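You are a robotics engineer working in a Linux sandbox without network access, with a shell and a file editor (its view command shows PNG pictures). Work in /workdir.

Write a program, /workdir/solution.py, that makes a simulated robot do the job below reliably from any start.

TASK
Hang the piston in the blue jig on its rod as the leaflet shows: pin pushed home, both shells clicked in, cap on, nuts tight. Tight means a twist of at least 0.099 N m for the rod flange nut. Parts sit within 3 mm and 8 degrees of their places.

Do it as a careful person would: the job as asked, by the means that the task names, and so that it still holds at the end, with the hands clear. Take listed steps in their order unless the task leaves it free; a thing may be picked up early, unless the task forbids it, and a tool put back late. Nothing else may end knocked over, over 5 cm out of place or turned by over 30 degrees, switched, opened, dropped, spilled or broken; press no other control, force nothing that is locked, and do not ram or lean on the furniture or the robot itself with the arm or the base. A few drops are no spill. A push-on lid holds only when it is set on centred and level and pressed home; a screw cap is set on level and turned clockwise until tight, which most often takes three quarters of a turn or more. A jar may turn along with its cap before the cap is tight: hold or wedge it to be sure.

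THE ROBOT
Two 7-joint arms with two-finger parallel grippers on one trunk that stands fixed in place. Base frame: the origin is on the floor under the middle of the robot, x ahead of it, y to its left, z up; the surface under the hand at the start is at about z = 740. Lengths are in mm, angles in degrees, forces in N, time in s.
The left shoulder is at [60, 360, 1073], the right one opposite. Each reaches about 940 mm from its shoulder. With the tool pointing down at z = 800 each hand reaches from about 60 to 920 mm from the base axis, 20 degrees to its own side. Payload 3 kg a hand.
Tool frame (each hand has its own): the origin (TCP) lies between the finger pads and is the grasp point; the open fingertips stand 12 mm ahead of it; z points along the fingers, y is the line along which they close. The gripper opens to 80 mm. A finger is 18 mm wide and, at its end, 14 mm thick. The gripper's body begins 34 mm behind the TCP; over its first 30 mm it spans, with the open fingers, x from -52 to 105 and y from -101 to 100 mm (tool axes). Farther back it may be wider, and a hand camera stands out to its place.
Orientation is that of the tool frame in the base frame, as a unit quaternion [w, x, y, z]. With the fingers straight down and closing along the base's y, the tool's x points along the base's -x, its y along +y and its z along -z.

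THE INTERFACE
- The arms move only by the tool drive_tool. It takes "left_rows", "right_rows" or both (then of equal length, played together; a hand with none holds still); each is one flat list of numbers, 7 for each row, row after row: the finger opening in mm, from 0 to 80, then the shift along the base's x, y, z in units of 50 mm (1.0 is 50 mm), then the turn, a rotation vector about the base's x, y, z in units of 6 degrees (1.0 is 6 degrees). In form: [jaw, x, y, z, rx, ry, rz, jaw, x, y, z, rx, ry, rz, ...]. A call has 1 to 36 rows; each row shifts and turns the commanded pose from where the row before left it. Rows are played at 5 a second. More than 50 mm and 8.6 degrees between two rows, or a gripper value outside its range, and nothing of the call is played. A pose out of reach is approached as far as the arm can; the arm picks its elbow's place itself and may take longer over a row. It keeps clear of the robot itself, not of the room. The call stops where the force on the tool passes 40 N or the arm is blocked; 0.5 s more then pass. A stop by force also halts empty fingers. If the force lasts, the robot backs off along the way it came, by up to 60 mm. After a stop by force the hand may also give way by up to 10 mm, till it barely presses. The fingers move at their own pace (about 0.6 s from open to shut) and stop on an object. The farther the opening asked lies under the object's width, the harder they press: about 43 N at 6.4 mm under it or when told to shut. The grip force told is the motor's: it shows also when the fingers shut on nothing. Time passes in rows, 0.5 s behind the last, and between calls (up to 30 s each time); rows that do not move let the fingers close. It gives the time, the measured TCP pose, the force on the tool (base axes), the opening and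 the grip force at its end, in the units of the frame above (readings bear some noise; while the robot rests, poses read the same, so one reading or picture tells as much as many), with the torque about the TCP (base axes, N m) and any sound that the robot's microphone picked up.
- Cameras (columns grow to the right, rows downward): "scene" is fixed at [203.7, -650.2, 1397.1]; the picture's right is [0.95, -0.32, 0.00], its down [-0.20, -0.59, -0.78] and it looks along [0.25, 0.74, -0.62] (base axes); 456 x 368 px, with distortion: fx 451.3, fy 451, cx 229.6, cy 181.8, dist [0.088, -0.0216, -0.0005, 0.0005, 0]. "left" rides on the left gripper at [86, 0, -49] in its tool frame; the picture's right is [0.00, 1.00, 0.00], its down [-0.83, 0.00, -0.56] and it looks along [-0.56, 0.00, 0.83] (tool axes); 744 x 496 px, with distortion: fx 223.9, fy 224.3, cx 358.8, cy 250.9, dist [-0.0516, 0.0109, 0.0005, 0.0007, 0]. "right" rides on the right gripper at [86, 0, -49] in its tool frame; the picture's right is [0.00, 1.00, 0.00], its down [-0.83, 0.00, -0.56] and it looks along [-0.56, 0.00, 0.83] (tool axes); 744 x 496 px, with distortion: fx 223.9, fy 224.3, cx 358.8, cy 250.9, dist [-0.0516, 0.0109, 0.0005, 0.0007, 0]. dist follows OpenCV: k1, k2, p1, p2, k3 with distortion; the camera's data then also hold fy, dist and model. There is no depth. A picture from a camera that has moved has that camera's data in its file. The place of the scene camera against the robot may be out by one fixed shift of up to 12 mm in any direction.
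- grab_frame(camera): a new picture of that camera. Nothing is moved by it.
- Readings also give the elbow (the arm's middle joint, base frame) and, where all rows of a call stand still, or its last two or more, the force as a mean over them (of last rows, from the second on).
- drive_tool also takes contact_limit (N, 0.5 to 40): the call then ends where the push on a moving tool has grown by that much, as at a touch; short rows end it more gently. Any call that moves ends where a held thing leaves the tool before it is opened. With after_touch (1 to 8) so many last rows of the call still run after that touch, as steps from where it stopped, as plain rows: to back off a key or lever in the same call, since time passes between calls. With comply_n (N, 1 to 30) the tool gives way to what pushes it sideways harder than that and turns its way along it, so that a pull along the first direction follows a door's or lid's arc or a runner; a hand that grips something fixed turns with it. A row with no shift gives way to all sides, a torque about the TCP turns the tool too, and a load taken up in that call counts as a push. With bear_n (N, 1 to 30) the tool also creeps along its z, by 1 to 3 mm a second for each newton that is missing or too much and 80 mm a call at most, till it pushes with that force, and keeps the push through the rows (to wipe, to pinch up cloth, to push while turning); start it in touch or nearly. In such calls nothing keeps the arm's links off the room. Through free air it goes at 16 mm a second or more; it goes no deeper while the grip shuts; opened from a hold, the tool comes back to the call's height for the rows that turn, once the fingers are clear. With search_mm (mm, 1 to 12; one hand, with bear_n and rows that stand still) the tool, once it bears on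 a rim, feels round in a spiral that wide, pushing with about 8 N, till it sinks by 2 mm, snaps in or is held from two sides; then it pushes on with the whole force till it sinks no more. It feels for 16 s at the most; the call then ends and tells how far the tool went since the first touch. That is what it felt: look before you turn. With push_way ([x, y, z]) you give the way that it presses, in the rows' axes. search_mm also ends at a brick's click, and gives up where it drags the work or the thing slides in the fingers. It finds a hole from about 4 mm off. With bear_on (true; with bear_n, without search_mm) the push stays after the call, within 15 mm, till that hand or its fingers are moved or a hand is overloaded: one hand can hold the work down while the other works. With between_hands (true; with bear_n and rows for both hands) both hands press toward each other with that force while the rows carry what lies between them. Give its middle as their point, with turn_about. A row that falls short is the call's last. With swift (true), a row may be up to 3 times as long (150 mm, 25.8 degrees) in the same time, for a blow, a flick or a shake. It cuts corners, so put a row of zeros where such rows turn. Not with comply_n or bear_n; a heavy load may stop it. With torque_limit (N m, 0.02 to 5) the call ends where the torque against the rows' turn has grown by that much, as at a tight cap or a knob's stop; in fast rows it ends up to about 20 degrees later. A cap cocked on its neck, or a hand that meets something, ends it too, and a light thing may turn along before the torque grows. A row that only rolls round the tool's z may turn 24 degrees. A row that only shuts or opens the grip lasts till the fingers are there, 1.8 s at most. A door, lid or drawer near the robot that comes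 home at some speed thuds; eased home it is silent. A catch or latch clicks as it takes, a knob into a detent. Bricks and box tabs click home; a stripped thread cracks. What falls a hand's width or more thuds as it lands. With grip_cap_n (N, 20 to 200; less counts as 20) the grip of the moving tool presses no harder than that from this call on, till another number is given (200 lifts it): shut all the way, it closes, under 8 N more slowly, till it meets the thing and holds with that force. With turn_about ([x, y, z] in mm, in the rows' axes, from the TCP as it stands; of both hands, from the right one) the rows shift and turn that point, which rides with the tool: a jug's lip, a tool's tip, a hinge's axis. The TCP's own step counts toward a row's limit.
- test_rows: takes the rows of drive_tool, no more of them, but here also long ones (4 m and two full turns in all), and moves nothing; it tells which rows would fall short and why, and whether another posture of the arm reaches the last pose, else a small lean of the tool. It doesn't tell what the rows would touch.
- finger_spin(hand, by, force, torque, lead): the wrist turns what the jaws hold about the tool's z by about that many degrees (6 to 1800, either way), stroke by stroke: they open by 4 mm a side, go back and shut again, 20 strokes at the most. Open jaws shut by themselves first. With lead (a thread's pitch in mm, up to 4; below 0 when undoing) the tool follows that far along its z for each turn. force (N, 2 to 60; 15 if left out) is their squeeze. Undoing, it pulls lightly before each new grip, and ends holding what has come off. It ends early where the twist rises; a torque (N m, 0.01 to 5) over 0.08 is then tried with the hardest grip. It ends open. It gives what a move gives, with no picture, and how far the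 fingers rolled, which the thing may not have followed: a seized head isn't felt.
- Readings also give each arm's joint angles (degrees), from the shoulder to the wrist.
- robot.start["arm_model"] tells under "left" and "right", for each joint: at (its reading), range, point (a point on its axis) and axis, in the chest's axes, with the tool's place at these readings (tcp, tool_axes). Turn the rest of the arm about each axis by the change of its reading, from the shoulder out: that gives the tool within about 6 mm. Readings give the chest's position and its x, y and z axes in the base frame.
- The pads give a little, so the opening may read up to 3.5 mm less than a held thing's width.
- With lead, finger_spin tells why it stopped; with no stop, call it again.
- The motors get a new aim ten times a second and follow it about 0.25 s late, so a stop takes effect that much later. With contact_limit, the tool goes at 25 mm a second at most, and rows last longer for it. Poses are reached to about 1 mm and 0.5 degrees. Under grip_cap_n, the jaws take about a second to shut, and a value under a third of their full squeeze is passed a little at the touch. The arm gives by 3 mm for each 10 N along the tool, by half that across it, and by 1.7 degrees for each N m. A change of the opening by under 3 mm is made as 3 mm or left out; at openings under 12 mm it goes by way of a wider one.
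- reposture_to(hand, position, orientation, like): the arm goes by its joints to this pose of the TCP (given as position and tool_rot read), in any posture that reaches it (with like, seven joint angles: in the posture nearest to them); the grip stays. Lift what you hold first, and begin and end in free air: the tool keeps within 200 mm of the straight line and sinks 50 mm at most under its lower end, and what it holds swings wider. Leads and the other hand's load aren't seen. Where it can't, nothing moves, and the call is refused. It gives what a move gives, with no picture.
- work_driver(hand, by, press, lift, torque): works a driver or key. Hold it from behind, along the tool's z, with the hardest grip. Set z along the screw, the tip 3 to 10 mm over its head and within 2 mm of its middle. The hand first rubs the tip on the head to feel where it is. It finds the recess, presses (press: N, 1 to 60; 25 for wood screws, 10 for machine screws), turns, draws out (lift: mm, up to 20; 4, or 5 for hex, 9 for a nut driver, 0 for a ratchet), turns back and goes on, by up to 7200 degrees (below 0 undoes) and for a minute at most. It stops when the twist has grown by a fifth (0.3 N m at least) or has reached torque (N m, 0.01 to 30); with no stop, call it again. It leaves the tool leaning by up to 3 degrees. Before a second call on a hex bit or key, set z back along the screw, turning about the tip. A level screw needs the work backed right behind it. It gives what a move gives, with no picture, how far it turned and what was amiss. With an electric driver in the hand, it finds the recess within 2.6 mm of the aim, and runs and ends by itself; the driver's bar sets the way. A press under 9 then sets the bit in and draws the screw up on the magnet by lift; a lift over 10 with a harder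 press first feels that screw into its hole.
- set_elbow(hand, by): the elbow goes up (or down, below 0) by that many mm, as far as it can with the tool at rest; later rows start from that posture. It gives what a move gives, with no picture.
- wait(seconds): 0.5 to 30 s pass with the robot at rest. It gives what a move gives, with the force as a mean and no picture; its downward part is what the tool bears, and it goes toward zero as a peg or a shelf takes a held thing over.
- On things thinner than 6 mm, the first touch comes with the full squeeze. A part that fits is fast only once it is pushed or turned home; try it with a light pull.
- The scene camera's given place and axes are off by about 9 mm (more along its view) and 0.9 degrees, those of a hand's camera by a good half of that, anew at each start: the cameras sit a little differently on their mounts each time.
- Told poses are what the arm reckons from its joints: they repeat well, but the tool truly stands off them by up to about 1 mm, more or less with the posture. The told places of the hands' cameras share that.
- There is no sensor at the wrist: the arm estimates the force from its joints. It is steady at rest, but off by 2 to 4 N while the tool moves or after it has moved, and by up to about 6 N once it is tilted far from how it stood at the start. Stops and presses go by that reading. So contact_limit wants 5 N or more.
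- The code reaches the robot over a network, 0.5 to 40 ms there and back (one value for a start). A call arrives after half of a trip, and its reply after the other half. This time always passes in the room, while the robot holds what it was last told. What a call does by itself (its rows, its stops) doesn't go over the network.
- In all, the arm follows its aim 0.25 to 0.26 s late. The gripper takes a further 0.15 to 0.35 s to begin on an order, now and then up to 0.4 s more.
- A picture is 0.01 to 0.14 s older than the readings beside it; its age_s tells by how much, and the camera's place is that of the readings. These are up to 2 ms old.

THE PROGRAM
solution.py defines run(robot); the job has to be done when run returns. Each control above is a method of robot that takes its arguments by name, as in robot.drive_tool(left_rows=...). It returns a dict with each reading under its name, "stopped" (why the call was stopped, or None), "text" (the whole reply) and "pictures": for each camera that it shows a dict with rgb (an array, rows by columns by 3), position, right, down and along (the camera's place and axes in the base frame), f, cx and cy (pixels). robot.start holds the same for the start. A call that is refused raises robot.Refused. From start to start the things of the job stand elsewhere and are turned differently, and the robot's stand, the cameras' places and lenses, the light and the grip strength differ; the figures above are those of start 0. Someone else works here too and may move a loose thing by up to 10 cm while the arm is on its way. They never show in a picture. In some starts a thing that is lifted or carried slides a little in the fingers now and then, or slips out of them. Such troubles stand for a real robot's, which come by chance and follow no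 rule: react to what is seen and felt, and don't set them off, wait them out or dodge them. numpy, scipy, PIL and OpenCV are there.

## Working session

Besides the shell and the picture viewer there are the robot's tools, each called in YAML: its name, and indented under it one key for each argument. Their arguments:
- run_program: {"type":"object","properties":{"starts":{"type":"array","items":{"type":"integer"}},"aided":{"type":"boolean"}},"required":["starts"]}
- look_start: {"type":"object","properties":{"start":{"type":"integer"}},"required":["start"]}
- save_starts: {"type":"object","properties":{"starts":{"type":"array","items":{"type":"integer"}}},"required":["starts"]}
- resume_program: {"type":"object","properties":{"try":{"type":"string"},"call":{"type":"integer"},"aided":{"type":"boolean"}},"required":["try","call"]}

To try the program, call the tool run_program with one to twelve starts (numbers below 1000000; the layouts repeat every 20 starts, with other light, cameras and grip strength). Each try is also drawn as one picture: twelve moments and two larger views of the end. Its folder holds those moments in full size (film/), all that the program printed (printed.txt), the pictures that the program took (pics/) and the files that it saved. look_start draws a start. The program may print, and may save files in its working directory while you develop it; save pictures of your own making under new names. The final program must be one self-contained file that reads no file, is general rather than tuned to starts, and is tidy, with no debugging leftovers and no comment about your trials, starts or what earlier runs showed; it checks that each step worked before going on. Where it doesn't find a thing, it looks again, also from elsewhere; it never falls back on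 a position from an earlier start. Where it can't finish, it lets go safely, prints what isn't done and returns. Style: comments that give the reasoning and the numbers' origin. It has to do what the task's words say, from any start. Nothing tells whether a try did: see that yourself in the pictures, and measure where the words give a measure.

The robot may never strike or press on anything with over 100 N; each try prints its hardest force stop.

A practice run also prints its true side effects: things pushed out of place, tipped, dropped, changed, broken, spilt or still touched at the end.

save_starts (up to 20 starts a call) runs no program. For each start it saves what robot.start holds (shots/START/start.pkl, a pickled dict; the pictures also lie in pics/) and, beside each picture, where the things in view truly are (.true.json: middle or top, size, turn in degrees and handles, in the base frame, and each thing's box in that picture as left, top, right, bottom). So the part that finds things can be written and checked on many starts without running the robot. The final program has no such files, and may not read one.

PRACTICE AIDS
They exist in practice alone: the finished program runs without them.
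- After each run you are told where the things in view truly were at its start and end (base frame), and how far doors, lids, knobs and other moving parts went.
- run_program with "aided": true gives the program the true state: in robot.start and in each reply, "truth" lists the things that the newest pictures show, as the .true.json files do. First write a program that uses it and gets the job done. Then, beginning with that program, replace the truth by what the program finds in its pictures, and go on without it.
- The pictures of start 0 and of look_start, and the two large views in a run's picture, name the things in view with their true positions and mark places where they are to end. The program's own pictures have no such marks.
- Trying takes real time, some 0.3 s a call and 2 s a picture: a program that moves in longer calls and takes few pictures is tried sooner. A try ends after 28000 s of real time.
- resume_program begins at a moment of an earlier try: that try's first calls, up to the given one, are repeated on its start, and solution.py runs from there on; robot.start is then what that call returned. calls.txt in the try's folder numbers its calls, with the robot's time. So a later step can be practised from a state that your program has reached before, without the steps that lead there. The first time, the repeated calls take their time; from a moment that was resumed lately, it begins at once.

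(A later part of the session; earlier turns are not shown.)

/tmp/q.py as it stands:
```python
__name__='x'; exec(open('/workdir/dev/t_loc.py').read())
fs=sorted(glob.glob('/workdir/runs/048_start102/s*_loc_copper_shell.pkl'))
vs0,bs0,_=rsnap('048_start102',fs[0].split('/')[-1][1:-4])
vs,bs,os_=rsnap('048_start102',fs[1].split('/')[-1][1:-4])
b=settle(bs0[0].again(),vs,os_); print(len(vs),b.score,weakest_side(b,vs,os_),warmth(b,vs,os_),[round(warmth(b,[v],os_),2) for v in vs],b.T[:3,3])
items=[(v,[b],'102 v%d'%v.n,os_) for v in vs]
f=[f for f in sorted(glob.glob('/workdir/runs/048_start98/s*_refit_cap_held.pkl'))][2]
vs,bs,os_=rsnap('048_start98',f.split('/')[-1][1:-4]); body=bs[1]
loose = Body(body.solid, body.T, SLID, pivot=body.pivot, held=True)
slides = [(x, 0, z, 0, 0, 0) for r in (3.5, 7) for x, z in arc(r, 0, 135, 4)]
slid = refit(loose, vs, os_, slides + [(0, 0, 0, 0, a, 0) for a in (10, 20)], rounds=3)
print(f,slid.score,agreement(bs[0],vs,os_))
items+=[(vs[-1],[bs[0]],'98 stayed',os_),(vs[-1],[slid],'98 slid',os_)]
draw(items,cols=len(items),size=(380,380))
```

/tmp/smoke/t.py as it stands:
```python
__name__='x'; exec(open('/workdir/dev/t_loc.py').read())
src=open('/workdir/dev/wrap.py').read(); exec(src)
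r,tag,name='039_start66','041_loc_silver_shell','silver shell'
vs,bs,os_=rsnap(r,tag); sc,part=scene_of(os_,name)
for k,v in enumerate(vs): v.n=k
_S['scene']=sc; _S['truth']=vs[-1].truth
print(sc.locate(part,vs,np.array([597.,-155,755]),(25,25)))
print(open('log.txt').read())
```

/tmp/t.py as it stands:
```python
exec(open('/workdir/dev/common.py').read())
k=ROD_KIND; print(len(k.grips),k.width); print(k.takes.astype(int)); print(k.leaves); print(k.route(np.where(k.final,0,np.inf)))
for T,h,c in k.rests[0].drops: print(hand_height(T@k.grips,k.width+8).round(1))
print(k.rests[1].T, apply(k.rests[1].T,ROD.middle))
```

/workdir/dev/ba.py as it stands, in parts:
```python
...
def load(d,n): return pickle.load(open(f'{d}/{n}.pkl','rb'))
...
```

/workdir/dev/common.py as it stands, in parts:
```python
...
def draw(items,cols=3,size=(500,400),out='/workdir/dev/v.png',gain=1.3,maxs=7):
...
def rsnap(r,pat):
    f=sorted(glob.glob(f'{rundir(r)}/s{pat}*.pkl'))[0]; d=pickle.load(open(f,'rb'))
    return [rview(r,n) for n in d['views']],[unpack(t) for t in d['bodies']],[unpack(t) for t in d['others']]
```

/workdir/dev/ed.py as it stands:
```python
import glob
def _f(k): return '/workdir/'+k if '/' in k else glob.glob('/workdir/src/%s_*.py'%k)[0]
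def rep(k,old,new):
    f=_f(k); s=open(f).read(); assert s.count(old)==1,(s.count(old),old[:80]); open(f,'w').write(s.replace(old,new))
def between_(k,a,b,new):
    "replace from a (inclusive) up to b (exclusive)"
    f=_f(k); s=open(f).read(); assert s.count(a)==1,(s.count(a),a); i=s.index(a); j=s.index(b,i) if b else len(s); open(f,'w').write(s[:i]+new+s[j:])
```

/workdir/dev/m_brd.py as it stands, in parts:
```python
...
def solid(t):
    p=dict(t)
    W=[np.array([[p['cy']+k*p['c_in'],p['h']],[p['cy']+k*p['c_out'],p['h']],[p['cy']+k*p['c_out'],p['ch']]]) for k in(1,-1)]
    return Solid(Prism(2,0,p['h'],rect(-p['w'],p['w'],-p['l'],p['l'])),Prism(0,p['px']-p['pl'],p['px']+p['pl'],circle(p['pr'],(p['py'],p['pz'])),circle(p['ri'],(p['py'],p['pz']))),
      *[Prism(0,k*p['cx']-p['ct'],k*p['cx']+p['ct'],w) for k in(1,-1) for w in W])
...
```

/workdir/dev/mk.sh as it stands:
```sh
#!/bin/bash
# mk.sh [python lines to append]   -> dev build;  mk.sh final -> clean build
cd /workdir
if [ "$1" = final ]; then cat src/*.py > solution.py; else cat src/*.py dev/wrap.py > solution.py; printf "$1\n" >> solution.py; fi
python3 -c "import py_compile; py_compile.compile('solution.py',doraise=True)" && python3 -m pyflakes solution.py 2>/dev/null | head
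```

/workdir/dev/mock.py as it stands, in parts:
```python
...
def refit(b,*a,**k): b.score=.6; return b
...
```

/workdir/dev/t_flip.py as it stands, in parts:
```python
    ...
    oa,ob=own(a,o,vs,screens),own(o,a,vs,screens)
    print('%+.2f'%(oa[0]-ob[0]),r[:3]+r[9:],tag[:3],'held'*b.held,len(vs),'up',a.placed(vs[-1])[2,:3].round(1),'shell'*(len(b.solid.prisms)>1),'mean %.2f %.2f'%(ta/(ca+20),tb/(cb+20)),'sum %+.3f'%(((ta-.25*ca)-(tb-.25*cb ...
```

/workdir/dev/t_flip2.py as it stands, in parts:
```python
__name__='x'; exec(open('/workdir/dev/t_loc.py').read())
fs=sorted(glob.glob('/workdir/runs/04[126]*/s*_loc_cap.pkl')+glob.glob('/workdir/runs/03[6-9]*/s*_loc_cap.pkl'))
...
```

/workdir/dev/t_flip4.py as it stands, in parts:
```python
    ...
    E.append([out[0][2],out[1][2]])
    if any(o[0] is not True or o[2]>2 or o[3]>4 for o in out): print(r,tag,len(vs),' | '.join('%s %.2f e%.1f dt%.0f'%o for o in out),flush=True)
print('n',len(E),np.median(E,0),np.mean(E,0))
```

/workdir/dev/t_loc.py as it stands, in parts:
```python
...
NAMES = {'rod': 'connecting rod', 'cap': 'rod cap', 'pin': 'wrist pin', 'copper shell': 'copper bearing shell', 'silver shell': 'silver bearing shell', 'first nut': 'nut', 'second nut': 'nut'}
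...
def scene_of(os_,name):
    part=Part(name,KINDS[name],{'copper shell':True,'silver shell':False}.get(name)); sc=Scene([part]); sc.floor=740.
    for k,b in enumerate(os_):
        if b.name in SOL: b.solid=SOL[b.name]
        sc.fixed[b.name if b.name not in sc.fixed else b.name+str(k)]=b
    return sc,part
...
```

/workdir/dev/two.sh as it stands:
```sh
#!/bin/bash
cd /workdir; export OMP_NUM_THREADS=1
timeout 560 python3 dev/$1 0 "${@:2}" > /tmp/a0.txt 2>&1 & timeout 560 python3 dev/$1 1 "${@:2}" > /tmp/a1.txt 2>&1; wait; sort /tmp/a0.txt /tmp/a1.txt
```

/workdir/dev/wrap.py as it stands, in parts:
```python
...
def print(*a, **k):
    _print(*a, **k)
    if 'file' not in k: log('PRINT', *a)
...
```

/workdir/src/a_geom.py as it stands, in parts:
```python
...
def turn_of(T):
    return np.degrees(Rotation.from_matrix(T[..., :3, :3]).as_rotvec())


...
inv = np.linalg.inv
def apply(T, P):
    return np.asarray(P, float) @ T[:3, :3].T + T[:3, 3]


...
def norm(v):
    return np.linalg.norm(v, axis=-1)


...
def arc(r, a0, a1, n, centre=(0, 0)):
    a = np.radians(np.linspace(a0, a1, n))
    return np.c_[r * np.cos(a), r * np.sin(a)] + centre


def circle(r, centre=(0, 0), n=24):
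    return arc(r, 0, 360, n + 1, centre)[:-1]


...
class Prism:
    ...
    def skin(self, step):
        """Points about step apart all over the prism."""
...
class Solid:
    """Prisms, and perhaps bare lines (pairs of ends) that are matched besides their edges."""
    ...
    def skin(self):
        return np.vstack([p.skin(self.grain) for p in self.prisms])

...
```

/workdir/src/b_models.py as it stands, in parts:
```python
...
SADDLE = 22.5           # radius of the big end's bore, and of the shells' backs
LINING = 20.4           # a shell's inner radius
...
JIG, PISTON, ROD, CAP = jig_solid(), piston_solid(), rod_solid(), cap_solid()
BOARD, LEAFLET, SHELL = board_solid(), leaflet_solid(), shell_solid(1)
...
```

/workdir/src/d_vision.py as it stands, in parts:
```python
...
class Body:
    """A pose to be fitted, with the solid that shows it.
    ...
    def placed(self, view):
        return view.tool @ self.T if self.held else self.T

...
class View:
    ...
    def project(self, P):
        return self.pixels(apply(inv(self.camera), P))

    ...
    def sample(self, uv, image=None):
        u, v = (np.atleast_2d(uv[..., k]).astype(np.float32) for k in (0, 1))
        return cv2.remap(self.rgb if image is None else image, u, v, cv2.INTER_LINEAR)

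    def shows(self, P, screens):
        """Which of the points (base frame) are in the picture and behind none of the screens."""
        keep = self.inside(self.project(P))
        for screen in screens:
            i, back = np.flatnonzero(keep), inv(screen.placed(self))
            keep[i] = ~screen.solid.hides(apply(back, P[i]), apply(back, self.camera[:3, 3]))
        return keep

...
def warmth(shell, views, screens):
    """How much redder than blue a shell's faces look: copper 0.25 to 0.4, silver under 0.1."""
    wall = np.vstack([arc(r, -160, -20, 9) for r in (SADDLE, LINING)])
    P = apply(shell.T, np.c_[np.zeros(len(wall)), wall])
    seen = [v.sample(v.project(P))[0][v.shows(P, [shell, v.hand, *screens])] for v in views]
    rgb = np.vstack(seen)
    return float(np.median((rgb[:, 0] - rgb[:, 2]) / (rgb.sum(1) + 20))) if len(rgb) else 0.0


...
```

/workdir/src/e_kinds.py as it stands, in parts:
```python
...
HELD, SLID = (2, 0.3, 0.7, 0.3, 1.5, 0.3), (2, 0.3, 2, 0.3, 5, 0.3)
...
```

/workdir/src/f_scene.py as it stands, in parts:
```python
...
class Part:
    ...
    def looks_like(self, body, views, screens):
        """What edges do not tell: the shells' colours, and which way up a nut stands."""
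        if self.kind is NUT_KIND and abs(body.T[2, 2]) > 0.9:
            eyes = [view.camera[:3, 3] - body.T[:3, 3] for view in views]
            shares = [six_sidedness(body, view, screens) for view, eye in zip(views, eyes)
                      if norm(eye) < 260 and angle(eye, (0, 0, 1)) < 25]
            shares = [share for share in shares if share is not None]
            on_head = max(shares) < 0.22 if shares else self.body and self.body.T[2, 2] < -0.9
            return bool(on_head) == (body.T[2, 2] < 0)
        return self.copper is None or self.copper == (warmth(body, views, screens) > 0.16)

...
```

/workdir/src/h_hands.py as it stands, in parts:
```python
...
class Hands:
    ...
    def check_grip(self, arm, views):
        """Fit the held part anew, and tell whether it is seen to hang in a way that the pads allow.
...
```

View /workdir/dev/v.png

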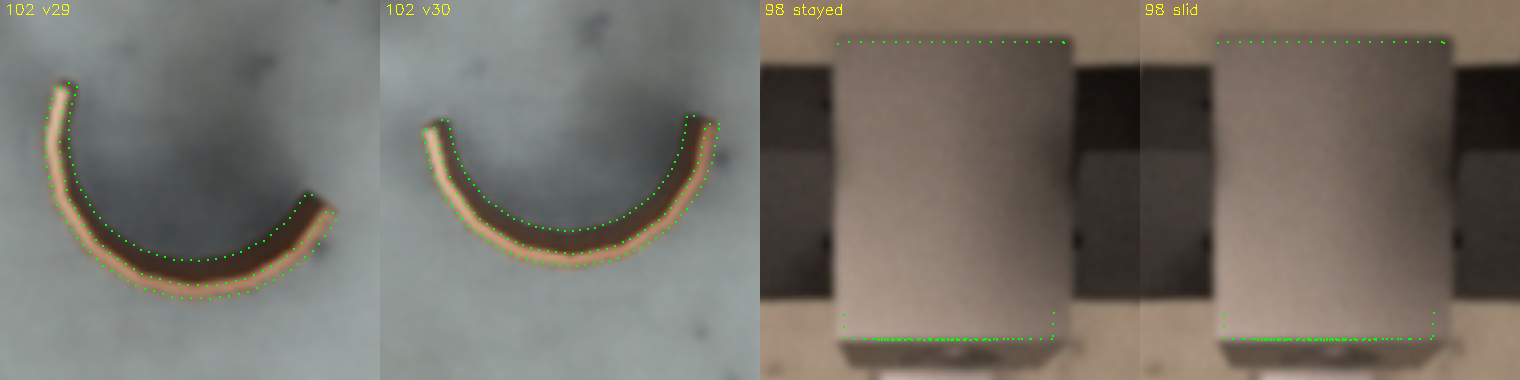

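```bash
cd /workdir && cat > dev/t_warm.py <<'E'
__name__='x'; exec(open('/workdir/dev/t_loc.py').read())
out=[]
for f in sorted(glob.glob('/workdir/runs/03[6-9]*/s*_loc_*_shell.pkl')+glob.glob('/workdir/runs/04*/s*_loc_*_shell.pkl'))[int(sys.argv[1])::2]:
    r=f.split('/')[-2]; tag=f.split('/')[-1][1:-4]; name=tag[8:].replace('_',' ')
    d=pickle.load(open(f,'rb'))
    if not d['bodies']: continue
    vs,bs,os_=rsnap(r,tag); b=bs[0]
    tr=[t for v in vs for t in v.truth if t['name'].endswith(NAMES[name])]
    if not tr or norm(tr[-1]['centre']-apply(b.T,SHELL.middle))>4: continue
    wall=np.vstack([arc(r_,-160,-20,9) for r_ in (SADDLE,LINING)]); P=apply(b.T,np.c_[np.zeros(len(wall)),wall]); seen=[]
    for v in vs:
        px=v.sample(v.project(P))[0][v.shows(P,[b,v.hand,*os_])]
        ring=apply(b.T,SHELL.middle)*(1,1,0)+np.c_[np.vstack([circle(x) for x in (35,50,65)]),np.full(72,740)]
        ok=v.shows(ring,[b,v.hand,*os_]); loc=np.median(v.sample(v.project(ring))[0][ok],0) if ok.any() else np.ones(3)
        seen.append((px,np.median(v.rgb.reshape(-1,3),0),v.rgb.mean((0,1)),loc))
    out.append((r,tag,name[0],len(vs),seen))
pickle.dump(out,open('/tmp/warm%s.pkl'%sys.argv[1],'wb'))
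E
dev/two.sh t_warm.py; cat > /tmp/w.py <<'E'
import pickle,numpy as np
D=pickle.load(open('/tmp/warm0.pkl','rb'))+pickle.load(open('/tmp/warm1.pkl','rb'))
def rb(x,k): return (x[:,0]-x[:,2])/(x.sum(1)+k)
def rg(x,k): return (x[:,0]-x[:,1])/(x.sum(1)+k)
for wn,wi in (('raw',None),('median',1),('mean',2),('local',3)):
  for fn,f in (('r-b',rb),('r-g',rg)):
    for q in (50,75):
      R={'c':[],'s':[]}
      for r,tag,c,n,seen in D:
        x=np.vstack([s[0]/(1 if wi is None else s[wi]/s[wi].mean()) for s in seen])
        if len(x): R[c].append(np.percentile(f(x,20),q))
      c,s=np.sort(R['c']),np.sort(R['s'])
      print(wn,fn,q,len(c),len(s),'copper',c[:4].round(3),'med %.2f'%np.median(c),'silver',s[-4:].round(3),'med %.2f'%np.median(s),'sep %.2f'%((c[0]-s[-1])/(np.median(c)-np.median(s))))
E
python3 /tmp/w.py
```

```text
raw r-b 50 322 323 copper [0.142 0.148 0.156 0.159] med 0.30 silver [0.101 0.114 0.121 0.132] med 0.04 sep 0.04
raw r-b 75 322 323 copper [0.157 0.159 0.173 0.181] med 0.33 silver [0.128 0.134 0.152 0.152] med 0.05 sep 0.02
raw r-g 50 322 323 copper [0.095 0.095 0.096 0.098] med 0.20 silver [0.048 0.05  0.059 0.061] med 0.01 sep 0.18
raw r-g 75 322 323 copper [0.097 0.104 0.116 0.118] med 0.22 silver [0.061 0.062 0.063 0.078] med 0.02 sep 0.10
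median r-b 50 322 323 copper [0.088 0.108 0.113 0.131] med 0.26 silver [0.057 0.063 0.1   0.105] med -0.00 sep -0.06
median r-b 75 322 323 copper [0.122 0.126 0.134 0.135] med 0.29 silver [0.093 0.097 0.115 0.137] med 0.00 sep -0.05
median r-g 50 322 323 copper [0.068 0.069 0.07  0.084] med 0.18 silver [0.032 0.035 0.048 0.05 ] med -0.00 sep 0.10
median r-g 75 322 323 copper [0.084 0.085 0.091 0.1  ] med 0.19 silver [0.048 0.05  0.055 0.06 ] med -0.00 sep 0.12
mean r-b 50 322 323 copper [0.094 0.116 0.121 0.139] med 0.26 silver [0.056 0.066 0.107 0.119] med 0.00 sep -0.10
mean r-b 75 322 323 copper [0.127 0.139 0.145 0.151] med 0.29 silver [0.1   0.101 0.121 0.139] med 0.01 sep -0.05
mean r-g 50 322 323 copper [0.068 0.069 0.073 0.085] med 0.18 silver [0.031 0.034 0.05  0.054] med -0.00 sep 0.08
mean r-g 75 322 323 copper [0.088 0.092 0.094 0.104] med 0.20 silver [0.049 0.051 0.056 0.06 ] med 0.00 sep 0.14
local r-b 50 322 323 copper [0.095 0.115 0.127 0.132] med 0.26 silver [0.057 0.065 0.106 0.108] med -0.00 sep -0.05
local r-b 75 322 323 copper [0.127 0.133 0.142 0.145] med 0.29 silver [0.091 0.098 0.123 0.14 ] med 0.00 sep -0.05
local r-g 50 322 323 copper [0.073 0.077 0.077 0.085] med 0.18 silver [0.034 0.035 0.05  0.054] med -0.00 sep 0.10
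local r-g 75 322 323 copper [0.095 0.095 0.097 0.1  ] med 0.20 silver [0.05  0.052 0.062 0.066] med 0.00 sep 0.15
```

```bash
cd /workdir && cat > /tmp/w.py <<'E'
import pickle,numpy as np
D=pickle.load(open('/tmp/warm0.pkl','rb'))+pickle.load(open('/tmp/warm1.pkl','rb'))
for c0 in (5,20):
  for k in (0,0.25,0.5,0.75,1):
    for stat in ('med','sum'):
      R={'c':[],'s':[]}
      for r,tag,c,n,seen in D:
        x=np.vstack([s[0] for s in seen])
        if len(x):
            num=x@(1,-1-k,k); den=x.sum(1)+c0
            R[c].append((np.median(num/den) if stat=='med' else num.sum()/den.sum(),n))
      c,s=(np.array(sorted(R[t])) for t in 'cs')
      print(c0,k,stat,'copper',c[:3,0].round(3),'med %.2f'%np.median(c[:,0]),'far %.3f'%c[c[:,1]>3,0].min(),'| silver',s[-3:,0].round(3),'med %.2f'%np.median(s[:,0]),'far %.3f'%s[s[:,1]>3,0].max(),'sep %.2f'%((c[0,0]-s[-1,0])/(np.median(c[:,0])-np.median(s[:,0]))))
E
python3 /tmp/w.py
```

```text
5 0 med copper [0.103 0.103 0.105] med 0.22 far 0.103 | silver [0.054 0.065 0.066] med 0.02 far 0.065 sep 0.18
5 0 sum copper [0.101 0.102 0.103] med 0.19 far 0.101 | silver [0.055 0.057 0.058] med 0.02 far 0.058 sep 0.25
5 0.25 med copper [0.087 0.087 0.091] med 0.19 far 0.087 | silver [0.042 0.043 0.05 ] med 0.01 far 0.050 sep 0.20
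5 0.25 sum copper [0.084 0.085 0.089] med 0.16 far 0.084 | silver [0.04  0.042 0.042] med 0.01 far 0.042 sep 0.27
5 0.5 med copper [0.07  0.071 0.074] med 0.16 far 0.071 | silver [0.031 0.034 0.04 ] med 0.00 far 0.034 sep 0.18
5 0.5 sum copper [0.068 0.069 0.07 ] med 0.14 far 0.068 | silver [0.029 0.03  0.031] med 0.00 far 0.026 sep 0.27
5 0.75 med copper [0.051 0.053 0.057] med 0.14 far 0.053 | silver [0.023 0.024 0.037] med -0.00 far 0.016 sep 0.10
5 0.75 sum copper [0.051 0.051 0.052] med 0.11 far 0.051 | silver [0.024 0.024 0.027] med -0.00 far 0.010 sep 0.20
5 1 med copper [0.032 0.037 0.037] med 0.11 far 0.037 | silver [0.021 0.022 0.034] med -0.01 far 0.008 sep -0.01
5 1 sum copper [0.031 0.034 0.035] med 0.09 far 0.031 | silver [0.019 0.021 0.024] med -0.01 far 0.007 sep 0.07
20 0 med copper [0.095 0.095 0.096] med 0.20 far 0.095 | silver [0.05  0.059 0.061] med 0.01 far 0.061 sep 0.18
20 0 sum copper [0.093 0.094 0.094] med 0.17 far 0.094 | silver [0.05  0.052 0.054] med 0.01 far 0.054 sep 0.25
20 0.25 med copper [0.08  0.082 0.082] med 0.17 far 0.080 | silver [0.039 0.039 0.047] med 0.01 far 0.047 sep 0.20
20 0.25 sum copper [0.078 0.079 0.08 ] med 0.15 far 0.078 | silver [0.036 0.038 0.039] med 0.01 far 0.039 sep 0.28
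20 0.5 med copper [0.064 0.065 0.069] med 0.15 far 0.065 | silver [0.028 0.032 0.036] med 0.00 far 0.032 sep 0.19
20 0.5 sum copper [0.063 0.063 0.066] med 0.13 far 0.063 | silver [0.027 0.028 0.028] med 0.00 far 0.024 sep 0.28
20 0.75 med copper [0.047 0.048 0.053] med 0.12 far 0.048 | silver [0.021 0.023 0.033] med -0.00 far 0.015 sep 0.11
20 0.75 sum copper [0.047 0.048 0.048] med 0.10 far 0.047 | silver [0.022 0.023 0.025] med -0.00 far 0.009 sep 0.21
20 1 med copper [0.03  0.034 0.034] med 0.10 far 0.034 | silver [0.02  0.022 0.03 ] med -0.01 far 0.007 sep -0.01
20 1 sum copper [0.029 0.032 0.032] med 0.08 far 0.029 | silver [0.018 0.019 0.022] med -0.01 far 0.006 sep 0.08
```

```bash
cd /workdir && cat > /tmp/e.py <<'E'
exec(open('/workdir/dev/ed.py').read())
rep('d','''    """How much redder than blue a shell's faces look: copper 0.25 to 0.4, silver under 0.1."""
''','''    """How red a shell's faces look: copper 0.07 to 0.2, silver under 0.035.

    A warm or cool cast adds about twice as much to green over blue as to red over green, so it
    is taken off in that share.
    """
''')
rep('d','''    rgb = np.vstack(seen)
    return float(np.median((rgb[:, 0] - rgb[:, 2]) / (rgb.sum(1) + 20))) if len(rgb) else 0.0
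''','''    red, green, blue = np.vstack(seen).sum(0)
    return float((red - green - (green - blue) / 2) / (red + green + blue + 1))
''')
rep('f','warmth(body, views, screens) > 0.16','warmth(body, views, screens) > 0.047')
E
python3 /tmp/e.py; python3 /tmp/q.py | head -1; cat > /tmp/w.py <<'E'
import pickle,numpy as np
D=pickle.load(open('/tmp/warm0.pkl','rb'))+pickle.load(open('/tmp/warm1.pkl','rb'))
X=np.array([np.vstack([s[0] for s in seen]).sum(0) for r,tag,c,n,seen in D if c=='s']); X=X[X.sum(1)>0]; X/=X.sum(1)[:,None]
print('silver slope (R-G) on (G-B):',np.polyfit(X[:,1]-X[:,2],X[:,0]-X[:,1],1))
X=np.array([np.vstack([s[0] for s in seen]).sum(0) for r,tag,c,n,seen in D if c=='c']); X=X[X.sum(1)>0]; X/=X.sum(1)[:,None]; print(np.percentile(X@(1,-1.5,.5),[0,1,50,99]))
E
python3 /tmp/w.py
cat > dev/t_thin.py <<'E'
# held parts: check_grip with and without thinning of heaped points, error against the truth
__name__='x'; exec(open('/workdir/dev/t_loc.py').read())
from types import SimpleNamespace as NS
_ep=edge_points; CELL=0
def edge_points(body,view,others,spacing=1.8):
    P,uv,n=_ep(body,view,others,spacing)
    if CELL and len(P):
        i=np.unique(uv//CELL,axis=0,return_index=True)[1]; return P[i],uv[i],n[i]
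    return P,uv,n
fs=sorted(glob.glob(f'/workdir/runs/{sys.argv[2]}/s*_refit_{sys.argv[3]}_held.pkl'))
E=[]
for f in fs[int(sys.argv[1])::2]:
    r=f.split('/')[-2]; tag=f.split('/')[-1][1:-4]; out=[]; name=tag[10:-5].replace('_',' ')
    for CELL in (0,2.5):
        vs,bs,os_=rsnap(r,tag); sc,part=scene_of([o for o in os_ if not o.held],name); b=part.body=bs[1]
        if name=='cap': b.solid=Solid(*b.solid.prisms,lines=CAP.lines)
        tr=[t for t in vs[-1].truth if t['name'].endswith(NAMES[name])]
        if not tr: break
        try: ok=Hands.check_grip(NS(scene=sc),NS(part=part),vs)
        except Setback as e: ok='FLIP'
        T=part.body.placed(vs[-1]); mid={'rod':(0,0,68.5),'cap':(0,0,14)}.get(name,(b.solid.skin.min(0)+b.solid.skin.max(0))/2)
        out.append((ok,part.body.score,min(norm(t['centre']-apply(T,mid)) for t in tr)))
    if len(out)<2: continue
    E.append([out[0][2],out[1][2],out[0][1],out[1][1]])
    if out[0][0]!=out[1][0] or abs(out[0][2]-out[1][2])>1 or out[1][2]>4: print(r[1:3]+r[9:],tag,len(vs),' | '.join('%s %.2f e%.1f'%o for o in out),flush=True)
print('n',len(E),np.median(E,0),np.mean(E,0))
E
dev/two.sh t_thin.py "04[12678]*" cap
```

```text
2 0.810105756178388 0.7843175720045373 0.07696349173784256 [0.08, 0.07] [306.15  79.44 748.98]
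silver slope (R-G) on (G-B): [ 0.61587621 -0.00126358]
[0.06971394 0.07303992 0.14450827 0.2290401 ]
4278 189_refit_cap_held 2 True 0.46 e4.9 | True 0.39 e1.4
4687 068_refit_cap_held 1 True 0.75 e14.4 | True 0.49 e15.3
48102 085_refit_cap_held 1 True 0.75 e1.1 | True 0.75 e2.2
4897 068_refit_cap_held 1 True 0.59 e3.2 | True 0.60 e1.4
4898 061_refit_cap_held 1 True 0.70 e11.1 | True 0.60 e2.5
n 53 [0.96 0.97 0.68 0.67] [1.5  1.46 0.65 0.64]
n 53 [1.28 1.26 0.64 0.64] [1.55 1.34 0.64 0.64]
```

```bash
cd /workdir && cat > /tmp/e.py <<'E'
exec(open('/workdir/dev/ed.py').read())
rep('d','''copper 0.07 to 0.2, silver under 0.035.

    A warm or cool cast adds about twice as much to green over blue as to red over green, so it
    is taken off in that share.
''','''copper 0.07 to 0.23, silver under 0.035.

    A warm cast adds about half as much to red over green as to green over blue; that is taken off.
''')
E
python3 /tmp/e.py; awk 'length>100' src/*.py; cat > /tmp/q.py <<'E'
__name__='x'; exec(open('/workdir/dev/t_loc.py').read())
_ep=edge_points; CELL=0
def edge_points(body,view,others,spacing=1.8):
    P,uv,n=_ep(body,view,others,spacing)
    if CELL and len(P):
        i=np.unique(uv//CELL,axis=0,return_index=True)[1]; return P[i],uv[i],n[i]
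    return P,uv,n
items=[]
for r,tag in (('048_start98','060_refit_cap_held'),('048_start100',sorted(glob.glob('/workdir/runs/048_start100/s*_refit_rod_held.pkl'))[0].split('/')[-1][1:-4])):
  for CELL in (0,2.5):
    vs,bs,os_=rsnap(r,tag); body=bs[1]
    loose = Body(body.solid, body.T, SLID, pivot=body.pivot, held=True)
    slides = [(x, 0, z, 0, 0, 0) for r in (3.5, 7) for x, z in arc(r, 0, 135, 4)]
    slid = refit(loose, vs, os_, slides + [(0, 0, 0, 0, a, 0) for a in (10, 20)], rounds=3); st=refit(body,vs,os_)
    print(r,CELL,'%.2f %.2f'%(slid.score,st.score),apply(slid.T,slid.pivot)-apply(body.T,body.pivot),turn_of(slid.T@inv(body.T))[1].round())
    if not CELL: items+=[(vs[-1],[st],'stayed',os_),(vs[-1],[slid],'slid',os_)]
CELL=0
draw(items,cols=len(items),size=(380,420))
E
python3 /tmp/q.py; dev/two.sh t_thin.py "04[678]*" "[rp]*"
```

```text
048_start98 0 0.42 0.42 [-0.75 -0.06  0.16] 2.0
048_start98 2.5 0.53 0.45 [-2.61 -0.04  1.11] 0.0
048_start100 0 0.48 0.10 [2.58 0.01 1.88] -1.0
048_start100 2.5 0.52 0.07 [ 5.25 -0.03  0.37] -1.0
4681 017_refit_rod_held 2 True 0.50 e3.0 | True 0.62 e1.1
4683 017_refit_rod_held 1 True 0.61 e4.9 | True 0.60 e4.9
4689 020_refit_rod_held 2 True 0.34 e4.3 | True 0.00 e12.6
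4689 021_refit_rod_held 1 True 0.44 e3.1 | True 0.69 e1.4
4689 025_refit_rod_held 2 True 0.38 e6.1 | True 0.36 e6.2
4795 035_refit_pin_held 2 True 0.40 e5.6 | True 0.41 e5.7
48100 017_refit_rod_held 2 True 0.48 e5.5 | True 0.52 e2.8
4891 030_refit_rod_held 2 True 0.50 e2.8 | True 0.65 e1.7
n 33 [1.73 1.46 0.52 0.56] [1.68 1.54 0.54 0.55]
n 34 [1.54 1.53 0.57 0.6 ] [2.   2.19 0.57 0.56]
```

View /workdir/dev/v.png

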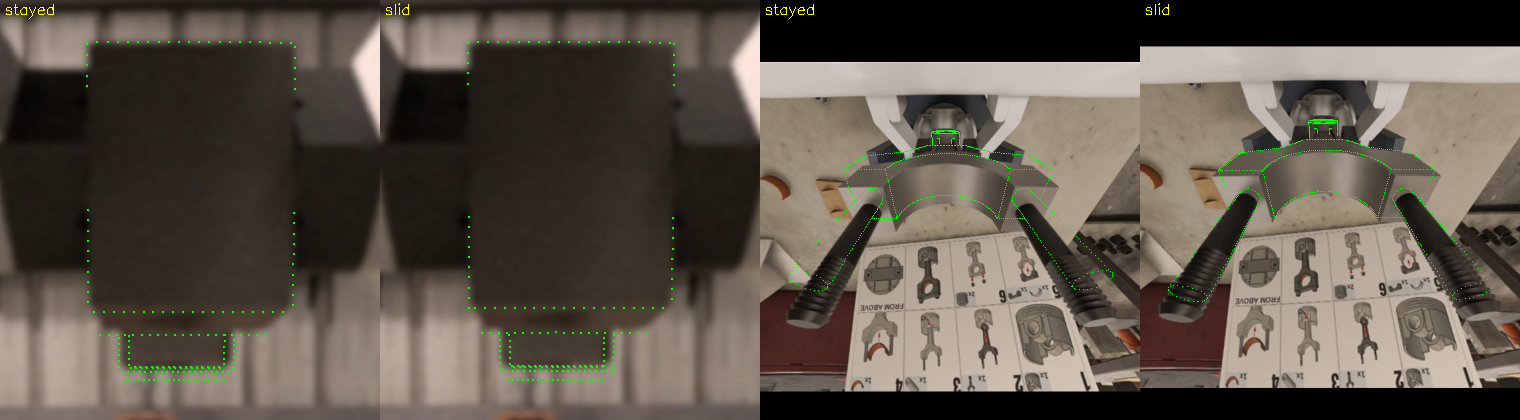

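```bash
cd /workdir && dev/two.sh t_thin.py "04[678]*" "*[lt]"; ls runs/048_start100 | grep held | cut -c6- | sort | uniq -c
```

```text
4674 063_refit_silver_shell_held 1 True 0.00 e3.2 | True 0.43 e4.8
4683 030_refit_copper_shell_held 1 True 0.67 e4.5 | True 0.66 e4.5
4689 061_refit_silver_shell_held 2 True 0.68 e1.2 | True 0.68 e2.5
4789 042_refit_copper_shell_held 1 True 0.49 e1.8 | True 0.61 e6.7
4795 074_refit_first_nut_held 2 True 0.53 e3.3 | True 0.50 e1.0
48100 038_refit_copper_shell_held 1 True 0.69 e4.3 | True 0.65 e4.1
48103 108_refit_first_nut_held 2 True 0.64 e0.5 | True 0.65 e1.9
4891 026_refit_copper_shell_held 1 True 0.58 e4.3 | True 0.54 e4.2
n 84 [1.3  1.29 0.6  0.61] [1.51 1.56 0.6  0.59]
n 84 [1.48 1.53 0.59 0.59] [1.65 1.69 0.6  0.59]
      4 refit_cap_held.pkl
      3 refit_copper_shell_held.pkl
      4 refit_first_nut_held.pkl
      1 refit_pin_held.pkl
      3 refit_rod_held.pkl
      1 refit_silver_shell_held.pkl
```

```bash
cd /workdir && python3 dev/unused.py && dev/mk.sh "TRIES=12" && cp -r src dev/src_bak12 && cd /tmp/smoke && timeout 100 python3 t.py | tail -3
```

```text
never read: ['_', '__init__']
undefined: set()
locate silver shell half (25, 25): [597.5, -158.4, 755.0] up [0.96, -0.19, -0.19] score 0.50 LEAN TRUE-est [0.5, 0.4, 0.0] tilt 100 yaw -145.0 (cpu 9s)
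PRINT 0.4184605984996594
```

run_program:
  starts: [104,105,106,107,108,109,110,111]
  aided: true

```text
start 104: the program ran to its end; ended at 1059 s after 493 calls; force stops 0; side effects: none; picture: runs/049_start104/film.png
truly, at the start (base frame, mm): short connecting rod middle [735.0, 182.0, 751.0], turned 177.0 degrees; short wrist pin middle [797.0, -171.0, 757.0], turned -80.0 degrees; rod cap middle [599.0, 55.0, 754.0], turned 35.0 degrees; copper bearing shell middle [794.0, -93.0, 749.0], turned -74.0 degrees; silver bearing shell middle [613.0, -184.0, 749.0], turned 157.0 degrees; rod flange nut middle [719.0, -115.0, 746.0], turned -93.0 degrees; rod flange nut middle [606.0, -129.0, 746.0], turned 69.0 degrees; scrap tray middle [780.0, -430.0, 755.0], turned -90.0 degrees; shell board middle [804.0, -211.0, 751.0], turned -170.0 degrees; wear plate middle [600.0, -545.0, 743.0], turned -90.0 degrees; new piston middle [750.0, 0.0, 779.0], turned -180.0 degrees
truly, at the end (base frame, mm): short connecting rod middle [750.0, 0.0, 851.0], turned 1.0 degrees; short wrist pin middle [750.0, 0.0, 783.0], turned -91.0 degrees; rod cap middle [750.0, 0.0, 909.0], turned -180.0 degrees; copper bearing shell middle [750.0, 0.0, 884.0], turned 1.0 degrees; silver bearing shell middle [750.0, 0.0, 906.0], turned -180.0 degrees; rod flange nut middle [750.0, -30.0, 929.0], turned -99.0 degrees; rod flange nut middle [749.0, 30.0, 929.0], turned 81.0 degrees; pump cover middle [600.0, -695.0, 755.0], turned -90.0 degrees; hex key middle [600.0, -835.0, 788.0], turned -90.0 degrees; wear plate middle [600.0, -545.0, 743.0], turned -90.0 degrees; key block middle [600.0, -835.0, 760.0], turned -90.0 degrees
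Done: pin home, both shells clicked in, cap on, both nuts tight.
calls 493 views 73 time 1059 cpu 211

start 105: the program ran to its end; ended at 1212 s after 577 calls; force stops 0; side effects: none; picture: runs/049_start105/film.png
truly, at the start (base frame, mm): short connecting rod middle [481.0, 183.0, 751.0], turned -163.0 degrees; short wrist pin middle [513.0, -53.0, 757.0], turned -93.0 degrees; rod cap middle [630.0, 241.0, 754.0], turned -7.0 degrees; copper bearing shell middle [579.0, -267.0, 749.0], turned 9.0 degrees; silver bearing shell middle [355.0, -63.0, 749.0], turned 59.0 degrees; rod flange nut middle [666.0, -12.0, 746.0], turned 4.0 degrees; rod flange nut middle [614.0, 71.0, 746.0], turned 126.0 degrees; shell board middle [510.0, -93.0, 751.0], turned 177.0 degrees; new piston middle [550.0, 50.0, 779.0], turned -180.0 degrees
truly, at the end (base frame, mm): short connecting rod middle [550.0, 50.0, 851.0], turned 1.0 degrees; short wrist pin middle [550.0, 50.0, 783.0], turned -89.0 degrees; rod cap middle [550.0, 50.0, 909.0], turned -179.0 degrees; copper bearing shell middle [550.0, 50.0, 884.0], turned -179.0 degrees; rod flange nut middle [550.0, 20.0, 929.0], turned 23.0 degrees; rod flange nut middle [550.0, 80.0, 929.0], turned -157.0 degrees; hex key middle [400.0, -785.0, 788.0], turned -90.0 degrees; pump cover middle [400.0, -645.0, 755.0], turned -90.0 degrees; key block middle [400.0, -785.0, 760.0], turned -90.0 degrees; cover screw middle [512.0, -710.0, 766.0], turned -90.0 degrees; wear plate middle [400.0, -495.0, 743.0], turned -90.0 degrees; cover screw middle [512.0, -780.0, 766.0], turned -90.0 degrees; new gear middle [565.0, -717.0, 783.0], turned -90.0 degrees; gear block middle [540.0, -745.0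, 755.0], turned -90.0 degrees; new gear middle [565.0, -773.0, 783.0], turned -90.0 degrees; rusty gear middle [651.0, -710.0, 757.0], turned -90.0 degrees
Done: pin home, both shells clicked in, cap on, both nuts tight.
calls 577 views 98 time 1212 cpu 328

start 106: the program ran to its end; ended at 1235 s after 575 calls; force stops 0; side effects: none; picture: runs/049_start106/film.png
truly, at the start (base frame, mm): short connecting rod middle [567.0, 246.0, 751.0], turned -160.0 degrees; short wrist pin middle [618.0, -73.0, 757.0], turned -71.0 degrees; rod cap middle [474.0, 336.0, 754.0], turned 99.0 degrees; copper bearing shell middle [433.0, -2.0, 749.0], turned 155.0 degrees; silver bearing shell middle [597.0, -155.0, 755.0], turned -143.0 degrees; rod flange nut middle [514.0, 70.0, 746.0], turned 9.0 degrees; rod flange nut middle [392.0, -137.0, 746.0], turned 13.0 degrees; shell board middle [631.0, -111.0, 751.0], turned -161.0 degrees; scrap tray middle [630.0, -330.0, 755.0], turned -90.0 degrees; new piston middle [600.0, 100.0, 779.0], turned -180.0 degrees; leaflet middle [848.0, 166.0, 873.0], turned -80.0 degrees
truly, at the end (base frame, mm): short connecting rod middle [600.0, 100.0, 851.0], turned 0.0 degrees; short wrist pin middle [600.0, 100.0, 783.0], turned 91.0 degrees; rod cap middle [600.0, 100.0, 909.0], turned 1.0 degrees; copper bearing shell middle [600.0, 100.0, 884.0], turned 179.0 degrees; silver bearing shell middle [600.0, 100.0, 906.0], turned -179.0 degrees; rod flange nut middle [600.0, 70.0, 929.0], turned 22.0 degrees; rod flange nut middle [599.0, 130.0, 929.0], turned 84.0 degrees; hex key middle [450.0, -735.0, 788.0], turned -90.0 degrees; key block middle [450.0, -735.0, 760.0], turned -90.0 degrees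; pump cover middle [450.0, -595.0, 755.0], turned -90.0 degrees; cover screw middle [562.0, -660.0, 766.0], turned -90.0 degrees; cover screw middle [562.0, -730.0, 766.0], turned -90.0 degrees; wear plate middle [450.0, -445.0, 743.0], turned -90.0 degrees; gear block middle [590.0, -695.0, 755.0], turned -90.0 degrees; new gear middle [615.0, -667.0, 783.0], turned -90.0 degrees; new gear middle [615.0, -723.0, 783.0], turned -90.0 degrees
Setback: the copper shell slipped out of the fingers
Setback: the silver shell slipped out of the fingers
Setback: the first nut slipped out of the fingers
Done: pin home, both shells clicked in, cap on, both nuts tight.
calls 575 views 95 time 1235 cpu 374

start 107: the program ran to its end; ended at 1227 s after 589 calls; force stops 0; side effects: none; picture: runs/049_start107/film.png
truly, at the start (base frame, mm): short connecting rod middle [428.0, 124.0, 751.0], turned -173.0 degrees; short wrist pin middle [581.0, -165.0, 757.0], turned -80.0 degrees; rod cap middle [604.0, 34.0, 754.0], turned -76.0 degrees; copper bearing shell middle [517.0, -89.0, 749.0], turned 87.0 degrees; silver bearing shell middle [431.0, -161.0, 749.0], turned -68.0 degrees; rod flange nut middle [301.0, -154.0, 746.0], turned 7.0 degrees; rod flange nut middle [445.0, -118.0, 746.0], turned 153.0 degrees; shell board middle [588.0, -205.0, 751.0], turned -170.0 degrees; new piston middle [500.0, 0.0, 779.0], turned -180.0 degrees; scrap tray middle [530.0, -430.0, 755.0], turned -90.0 degrees; leaflet middle [784.0, -10.0, 873.0], turned -85.0 degrees; wear plate middle [350.0, -545.0, 743.0], turned -90.0 degrees
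truly, at the end (base frame, mm): short connecting rod middle [500.0, 0.0, 851.0], turned 1.0 degrees; rod cap middle [500.0, 0.0, 909.0], turned -179.0 degrees; copper bearing shell middle [500.0, 0.0, 884.0], turned -1.0 degrees; rod flange nut middle [500.0, 30.0, 929.0], turned 83.0 degrees; rod flange nut middle [500.0, -30.0, 929.0], turned -38.0 degrees; pump cover middle [350.0, -695.0, 755.0], turned -90.0 degrees; hex key middle [350.0, -835.0, 788.0], turned -90.0 degrees; wear plate middle [350.0, -545.0, 743.0], turned -90.0 degrees; cover screw middle [462.0, -760.0, 766.0], turned -90.0 degrees; key block middle [350.0, -835.0, 760.0], turned -90.0 degrees; new gear middle [515.0, -767.0, 783.0], turned -90.0 degrees; cover screw middle [462.0, -830.0, 766.0], turned -90.0 degrees; gear block middle [490.0, -795.0, 755.0], turned -90.0 degrees; new gear middle [515.0, -823.0, 783.0], turned -90.0 degrees; rusty gear middle [601.0, -760.0, 757.0], turned -90.0 degrees; scrap tray middle [530.0, -430.0, 755.0], turned -90.0 degrees
Setback: the second nut is no longer where it was seen
Done: pin home, both shells clicked in, cap on, both nuts tight.
calls 589 views 99 time 1227 cpu 273

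start 108: the program ran to its end; ended at 1168 s after 543 calls; force stops 0; side effects: none; picture: runs/049_start108/film.png
truly, at the start (base frame, mm): short connecting rod middle [618.0, 209.0, 751.0], turned -164.0 degrees; short wrist pin middle [693.0, -170.0, 757.0], turned -94.0 degrees; rod cap middle [553.0, 25.0, 754.0], turned 88.0 degrees; copper bearing shell middle [542.0, -203.0, 749.0], turned 170.0 degrees; silver bearing shell middle [527.0, -39.0, 749.0], turned 115.0 degrees; rod flange nut middle [739.0, 40.0, 746.0], turned 95.0 degrees; rod flange nut middle [499.0, -189.0, 746.0], turned 178.0 degrees; scrap tray middle [680.0, -430.0, 755.0], turned -90.0 degrees; shell board middle [690.0, -210.0, 751.0], turned 176.0 degrees; new piston middle [650.0, 0.0, 779.0], turned -180.0 degrees; wear plate middle [500.0, -545.0, 743.0], turned -90.0 degrees
truly, at the end (base frame, mm): short connecting rod middle [650.0, 0.0, 851.0], turned 0.0 degrees; short wrist pin middle [650.0, 0.0, 783.0], turned 89.0 degrees; rod cap middle [650.0, 0.0, 909.0], turned -1.0 degrees; copper bearing shell middle [650.0, 0.0, 884.0], turned -1.0 degrees; rod flange nut middle [650.0, 30.0, 929.0], turned 21.0 degrees; rod flange nut middle [650.0, -30.0, 929.0], turned 23.0 degrees; pump cover middle [500.0, -695.0, 755.0], turned -90.0 degrees; hex key middle [500.0, -835.0, 788.0], turned -90.0 degrees; wear plate middle [500.0, -545.0, 743.0], turned -90.0 degrees; key block middle [500.0, -835.0, 760.0], turned -90.0 degrees; cover screw middle [612.0, -760.0, 766.0], turned -90.0 degrees; new gear middle [665.0, -767.0, 783.0], turned -90.0 degrees; gear block middle [640.0, -795.0, 755.0], turned -90.0 degrees
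Setback: the second nut is not tight (the grip shut on nothing)
Done: pin home, both shells clicked in, cap on, both nuts tight.
calls 543 views 92 time 1168 cpu 260

start 109: the program ran to its end; ended at 1406 s after 648 calls; force stops 0; side effects: none; picture: runs/049_start109/film.png
truly, at the start (base frame, mm): short connecting rod middle [598.0, 123.0, 751.0], turned 166.0 degrees; short wrist pin middle [617.0, -122.0, 757.0], turned -93.0 degrees; rod cap middle [501.0, -24.0, 754.0], turned 2.0 degrees; copper bearing shell middle [697.0, -161.0, 749.0], turned 159.0 degrees; silver bearing shell middle [446.0, -138.0, 749.0], turned 51.0 degrees; rod flange nut middle [455.0, -1.0, 746.0], turned -5.0 degrees; rod flange nut middle [381.0, -27.0, 746.0], turned -49.0 degrees; shell board middle [615.0, -162.0, 751.0], turned 177.0 degrees; scrap tray middle [630.0, -430.0, 755.0], turned -90.0 degrees; new piston middle [600.0, 0.0, 779.0], turned -180.0 degrees; wear plate middle [450.0, -545.0, 743.0], turned -90.0 degrees
truly, at the end (base frame, mm): short connecting rod middle [600.0, 0.0, 851.0], turned 1.0 degrees; short wrist pin middle [600.0, 0.0, 783.0], turned 91.0 degrees; rod cap middle [600.0, -1.0, 909.0], turned -180.0 degrees; copper bearing shell middle [600.0, 0.0, 884.0], turned -180.0 degrees; silver bearing shell middle [600.0, -1.0, 906.0], turned -180.0 degrees; rod flange nut middle [600.0, -30.0, 929.0], turned -36.0 degrees; rod flange nut middle [599.0, 30.0, 929.0], turned 23.0 degrees; pump cover middle [450.0, -695.0, 755.0], turned -90.0 degrees; hex key middle [450.0, -835.0, 788.0], turned -90.0 degrees; wear plate middle [450.0, -545.0, 743.0], turned -90.0 degrees; key block middle [450.0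, -835.0, 760.0], turned -90.0 degrees; cover screw middle [562.0, -760.0, 766.0], turned -90.0 degrees; cover screw middle [562.0, -830.0, 766.0], turned -90.0 degrees; new gear middle [615.0, -767.0, 783.0], turned -90.0 degrees; gear block middle [590.0, -795.0, 755.0], turned -90.0 degrees; new gear middle [615.0, -823.0, 783.0], turned -90.0 degrees
Setback: the copper shell slipped out of the fingers
Setback: the fingers missed the copper shell
Done: pin home, both shells clicked in, cap on, both nuts tight.
calls 648 views 123 time 1406 cpu 441

start 110: the program ran to its end; ended at 1141 s after 537 calls; force stops 0; side effects: none; picture: runs/049_start110/film.png
truly, at the start (base frame, mm): short connecting rod middle [726.0, 175.0, 751.0], turned -159.0 degrees; short wrist pin middle [656.0, -70.0, 757.0], turned -79.0 degrees; rod cap middle [521.0, 277.0, 754.0], turned 1.0 degrees; copper bearing shell middle [551.0, 8.0, 749.0], turned 130.0 degrees; silver bearing shell middle [779.0, -77.0, 749.0], turned 17.0 degrees; rod flange nut middle [566.0, 179.0, 746.0], turned 134.0 degrees; rod flange nut middle [673.0, -263.0, 746.0], turned -161.0 degrees; shell board middle [663.0, -110.0, 751.0], turned -169.0 degrees; new piston middle [700.0, 50.0, 779.0], turned -180.0 degrees; scrap tray middle [730.0, -380.0, 755.0], turned -90.0 degrees
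truly, at the end (base frame, mm): short connecting rod middle [699.0, 50.0, 851.0], turned 0.0 degrees; short wrist pin middle [700.0, 50.0, 783.0], turned -92.0 degrees; rod cap middle [699.0, 50.0, 909.0], turned 180.0 degrees; copper bearing shell middle [699.0, 50.0, 884.0], turned 0.0 degrees; silver bearing shell middle [699.0, 50.0, 906.0], turned 0.0 degrees; rod flange nut middle [699.0, 20.0, 929.0], turned -159.0 degrees; rod flange nut middle [699.0, 80.0, 929.0], turned 23.0 degrees
Setback: the silver shell slipped out of the fingers
Setback: the cap slipped out of the fingers
Setback: the cap slipped out of the fingers
Done: pin home, both shells clicked in, cap on, both nuts tight.
calls 537 views 86 time 1141 cpu 285

start 111: the program ran to its end; ended at 1358 s after 633 calls; force stops 0; side effects: none; picture: runs/049_start111/film.png
truly, at the start (base frame, mm): short connecting rod middle [517.0, 167.0, 751.0], turned -164.0 degrees; short wrist pin middle [602.0, -152.0, 757.0], turned -95.0 degrees; rod cap middle [541.0, -53.0, 754.0], turned -170.0 degrees; copper bearing shell middle [818.0, -7.0, 749.0], turned -165.0 degrees; silver bearing shell middle [696.0, -149.0, 749.0], turned -61.0 degrees; rod flange nut middle [470.0, -279.0, 746.0], turned -104.0 degrees; rod flange nut middle [494.0, 54.0, 746.0], turned 77.0 degrees; shell board middle [598.0, -192.0, 751.0], turned 175.0 degrees; scrap tray middle [680.0, -430.0, 755.0], turned -90.0 degrees; new piston middle [650.0, 0.0, 779.0], turned -180.0 degrees; wear plate middle [500.0, -545.0, 743.0], turned -90.0 degrees
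truly, at the end (base frame, mm): short connecting rod middle [650.0, 0.0, 851.0], turned 2.0 degrees; short wrist pin middle [650.0, 0.0, 783.0], turned -87.0 degrees; rod cap middle [650.0, 0.0, 909.0], turned 2.0 degrees; copper bearing shell middle [650.0, 0.0, 884.0], turned 2.0 degrees; silver bearing shell middle [650.0, 0.0, 906.0], turned -178.0 degrees; rod flange nut middle [649.0, 30.0, 929.0], turned 83.0 degrees; rod flange nut middle [651.0, -30.0, 929.0], turned 26.0 degrees; shell board middle [598.0, -191.0, 751.0], turned 175.0 degrees
Setback: the copper shell is no longer where it was seen
Setback: the rod would not go in
Setback: the copper shell slipped out of the fingers
Done: pin home, both shells clicked in, cap on, both nuts tight.
calls 633 views 101 time 1358 cpu 340
```

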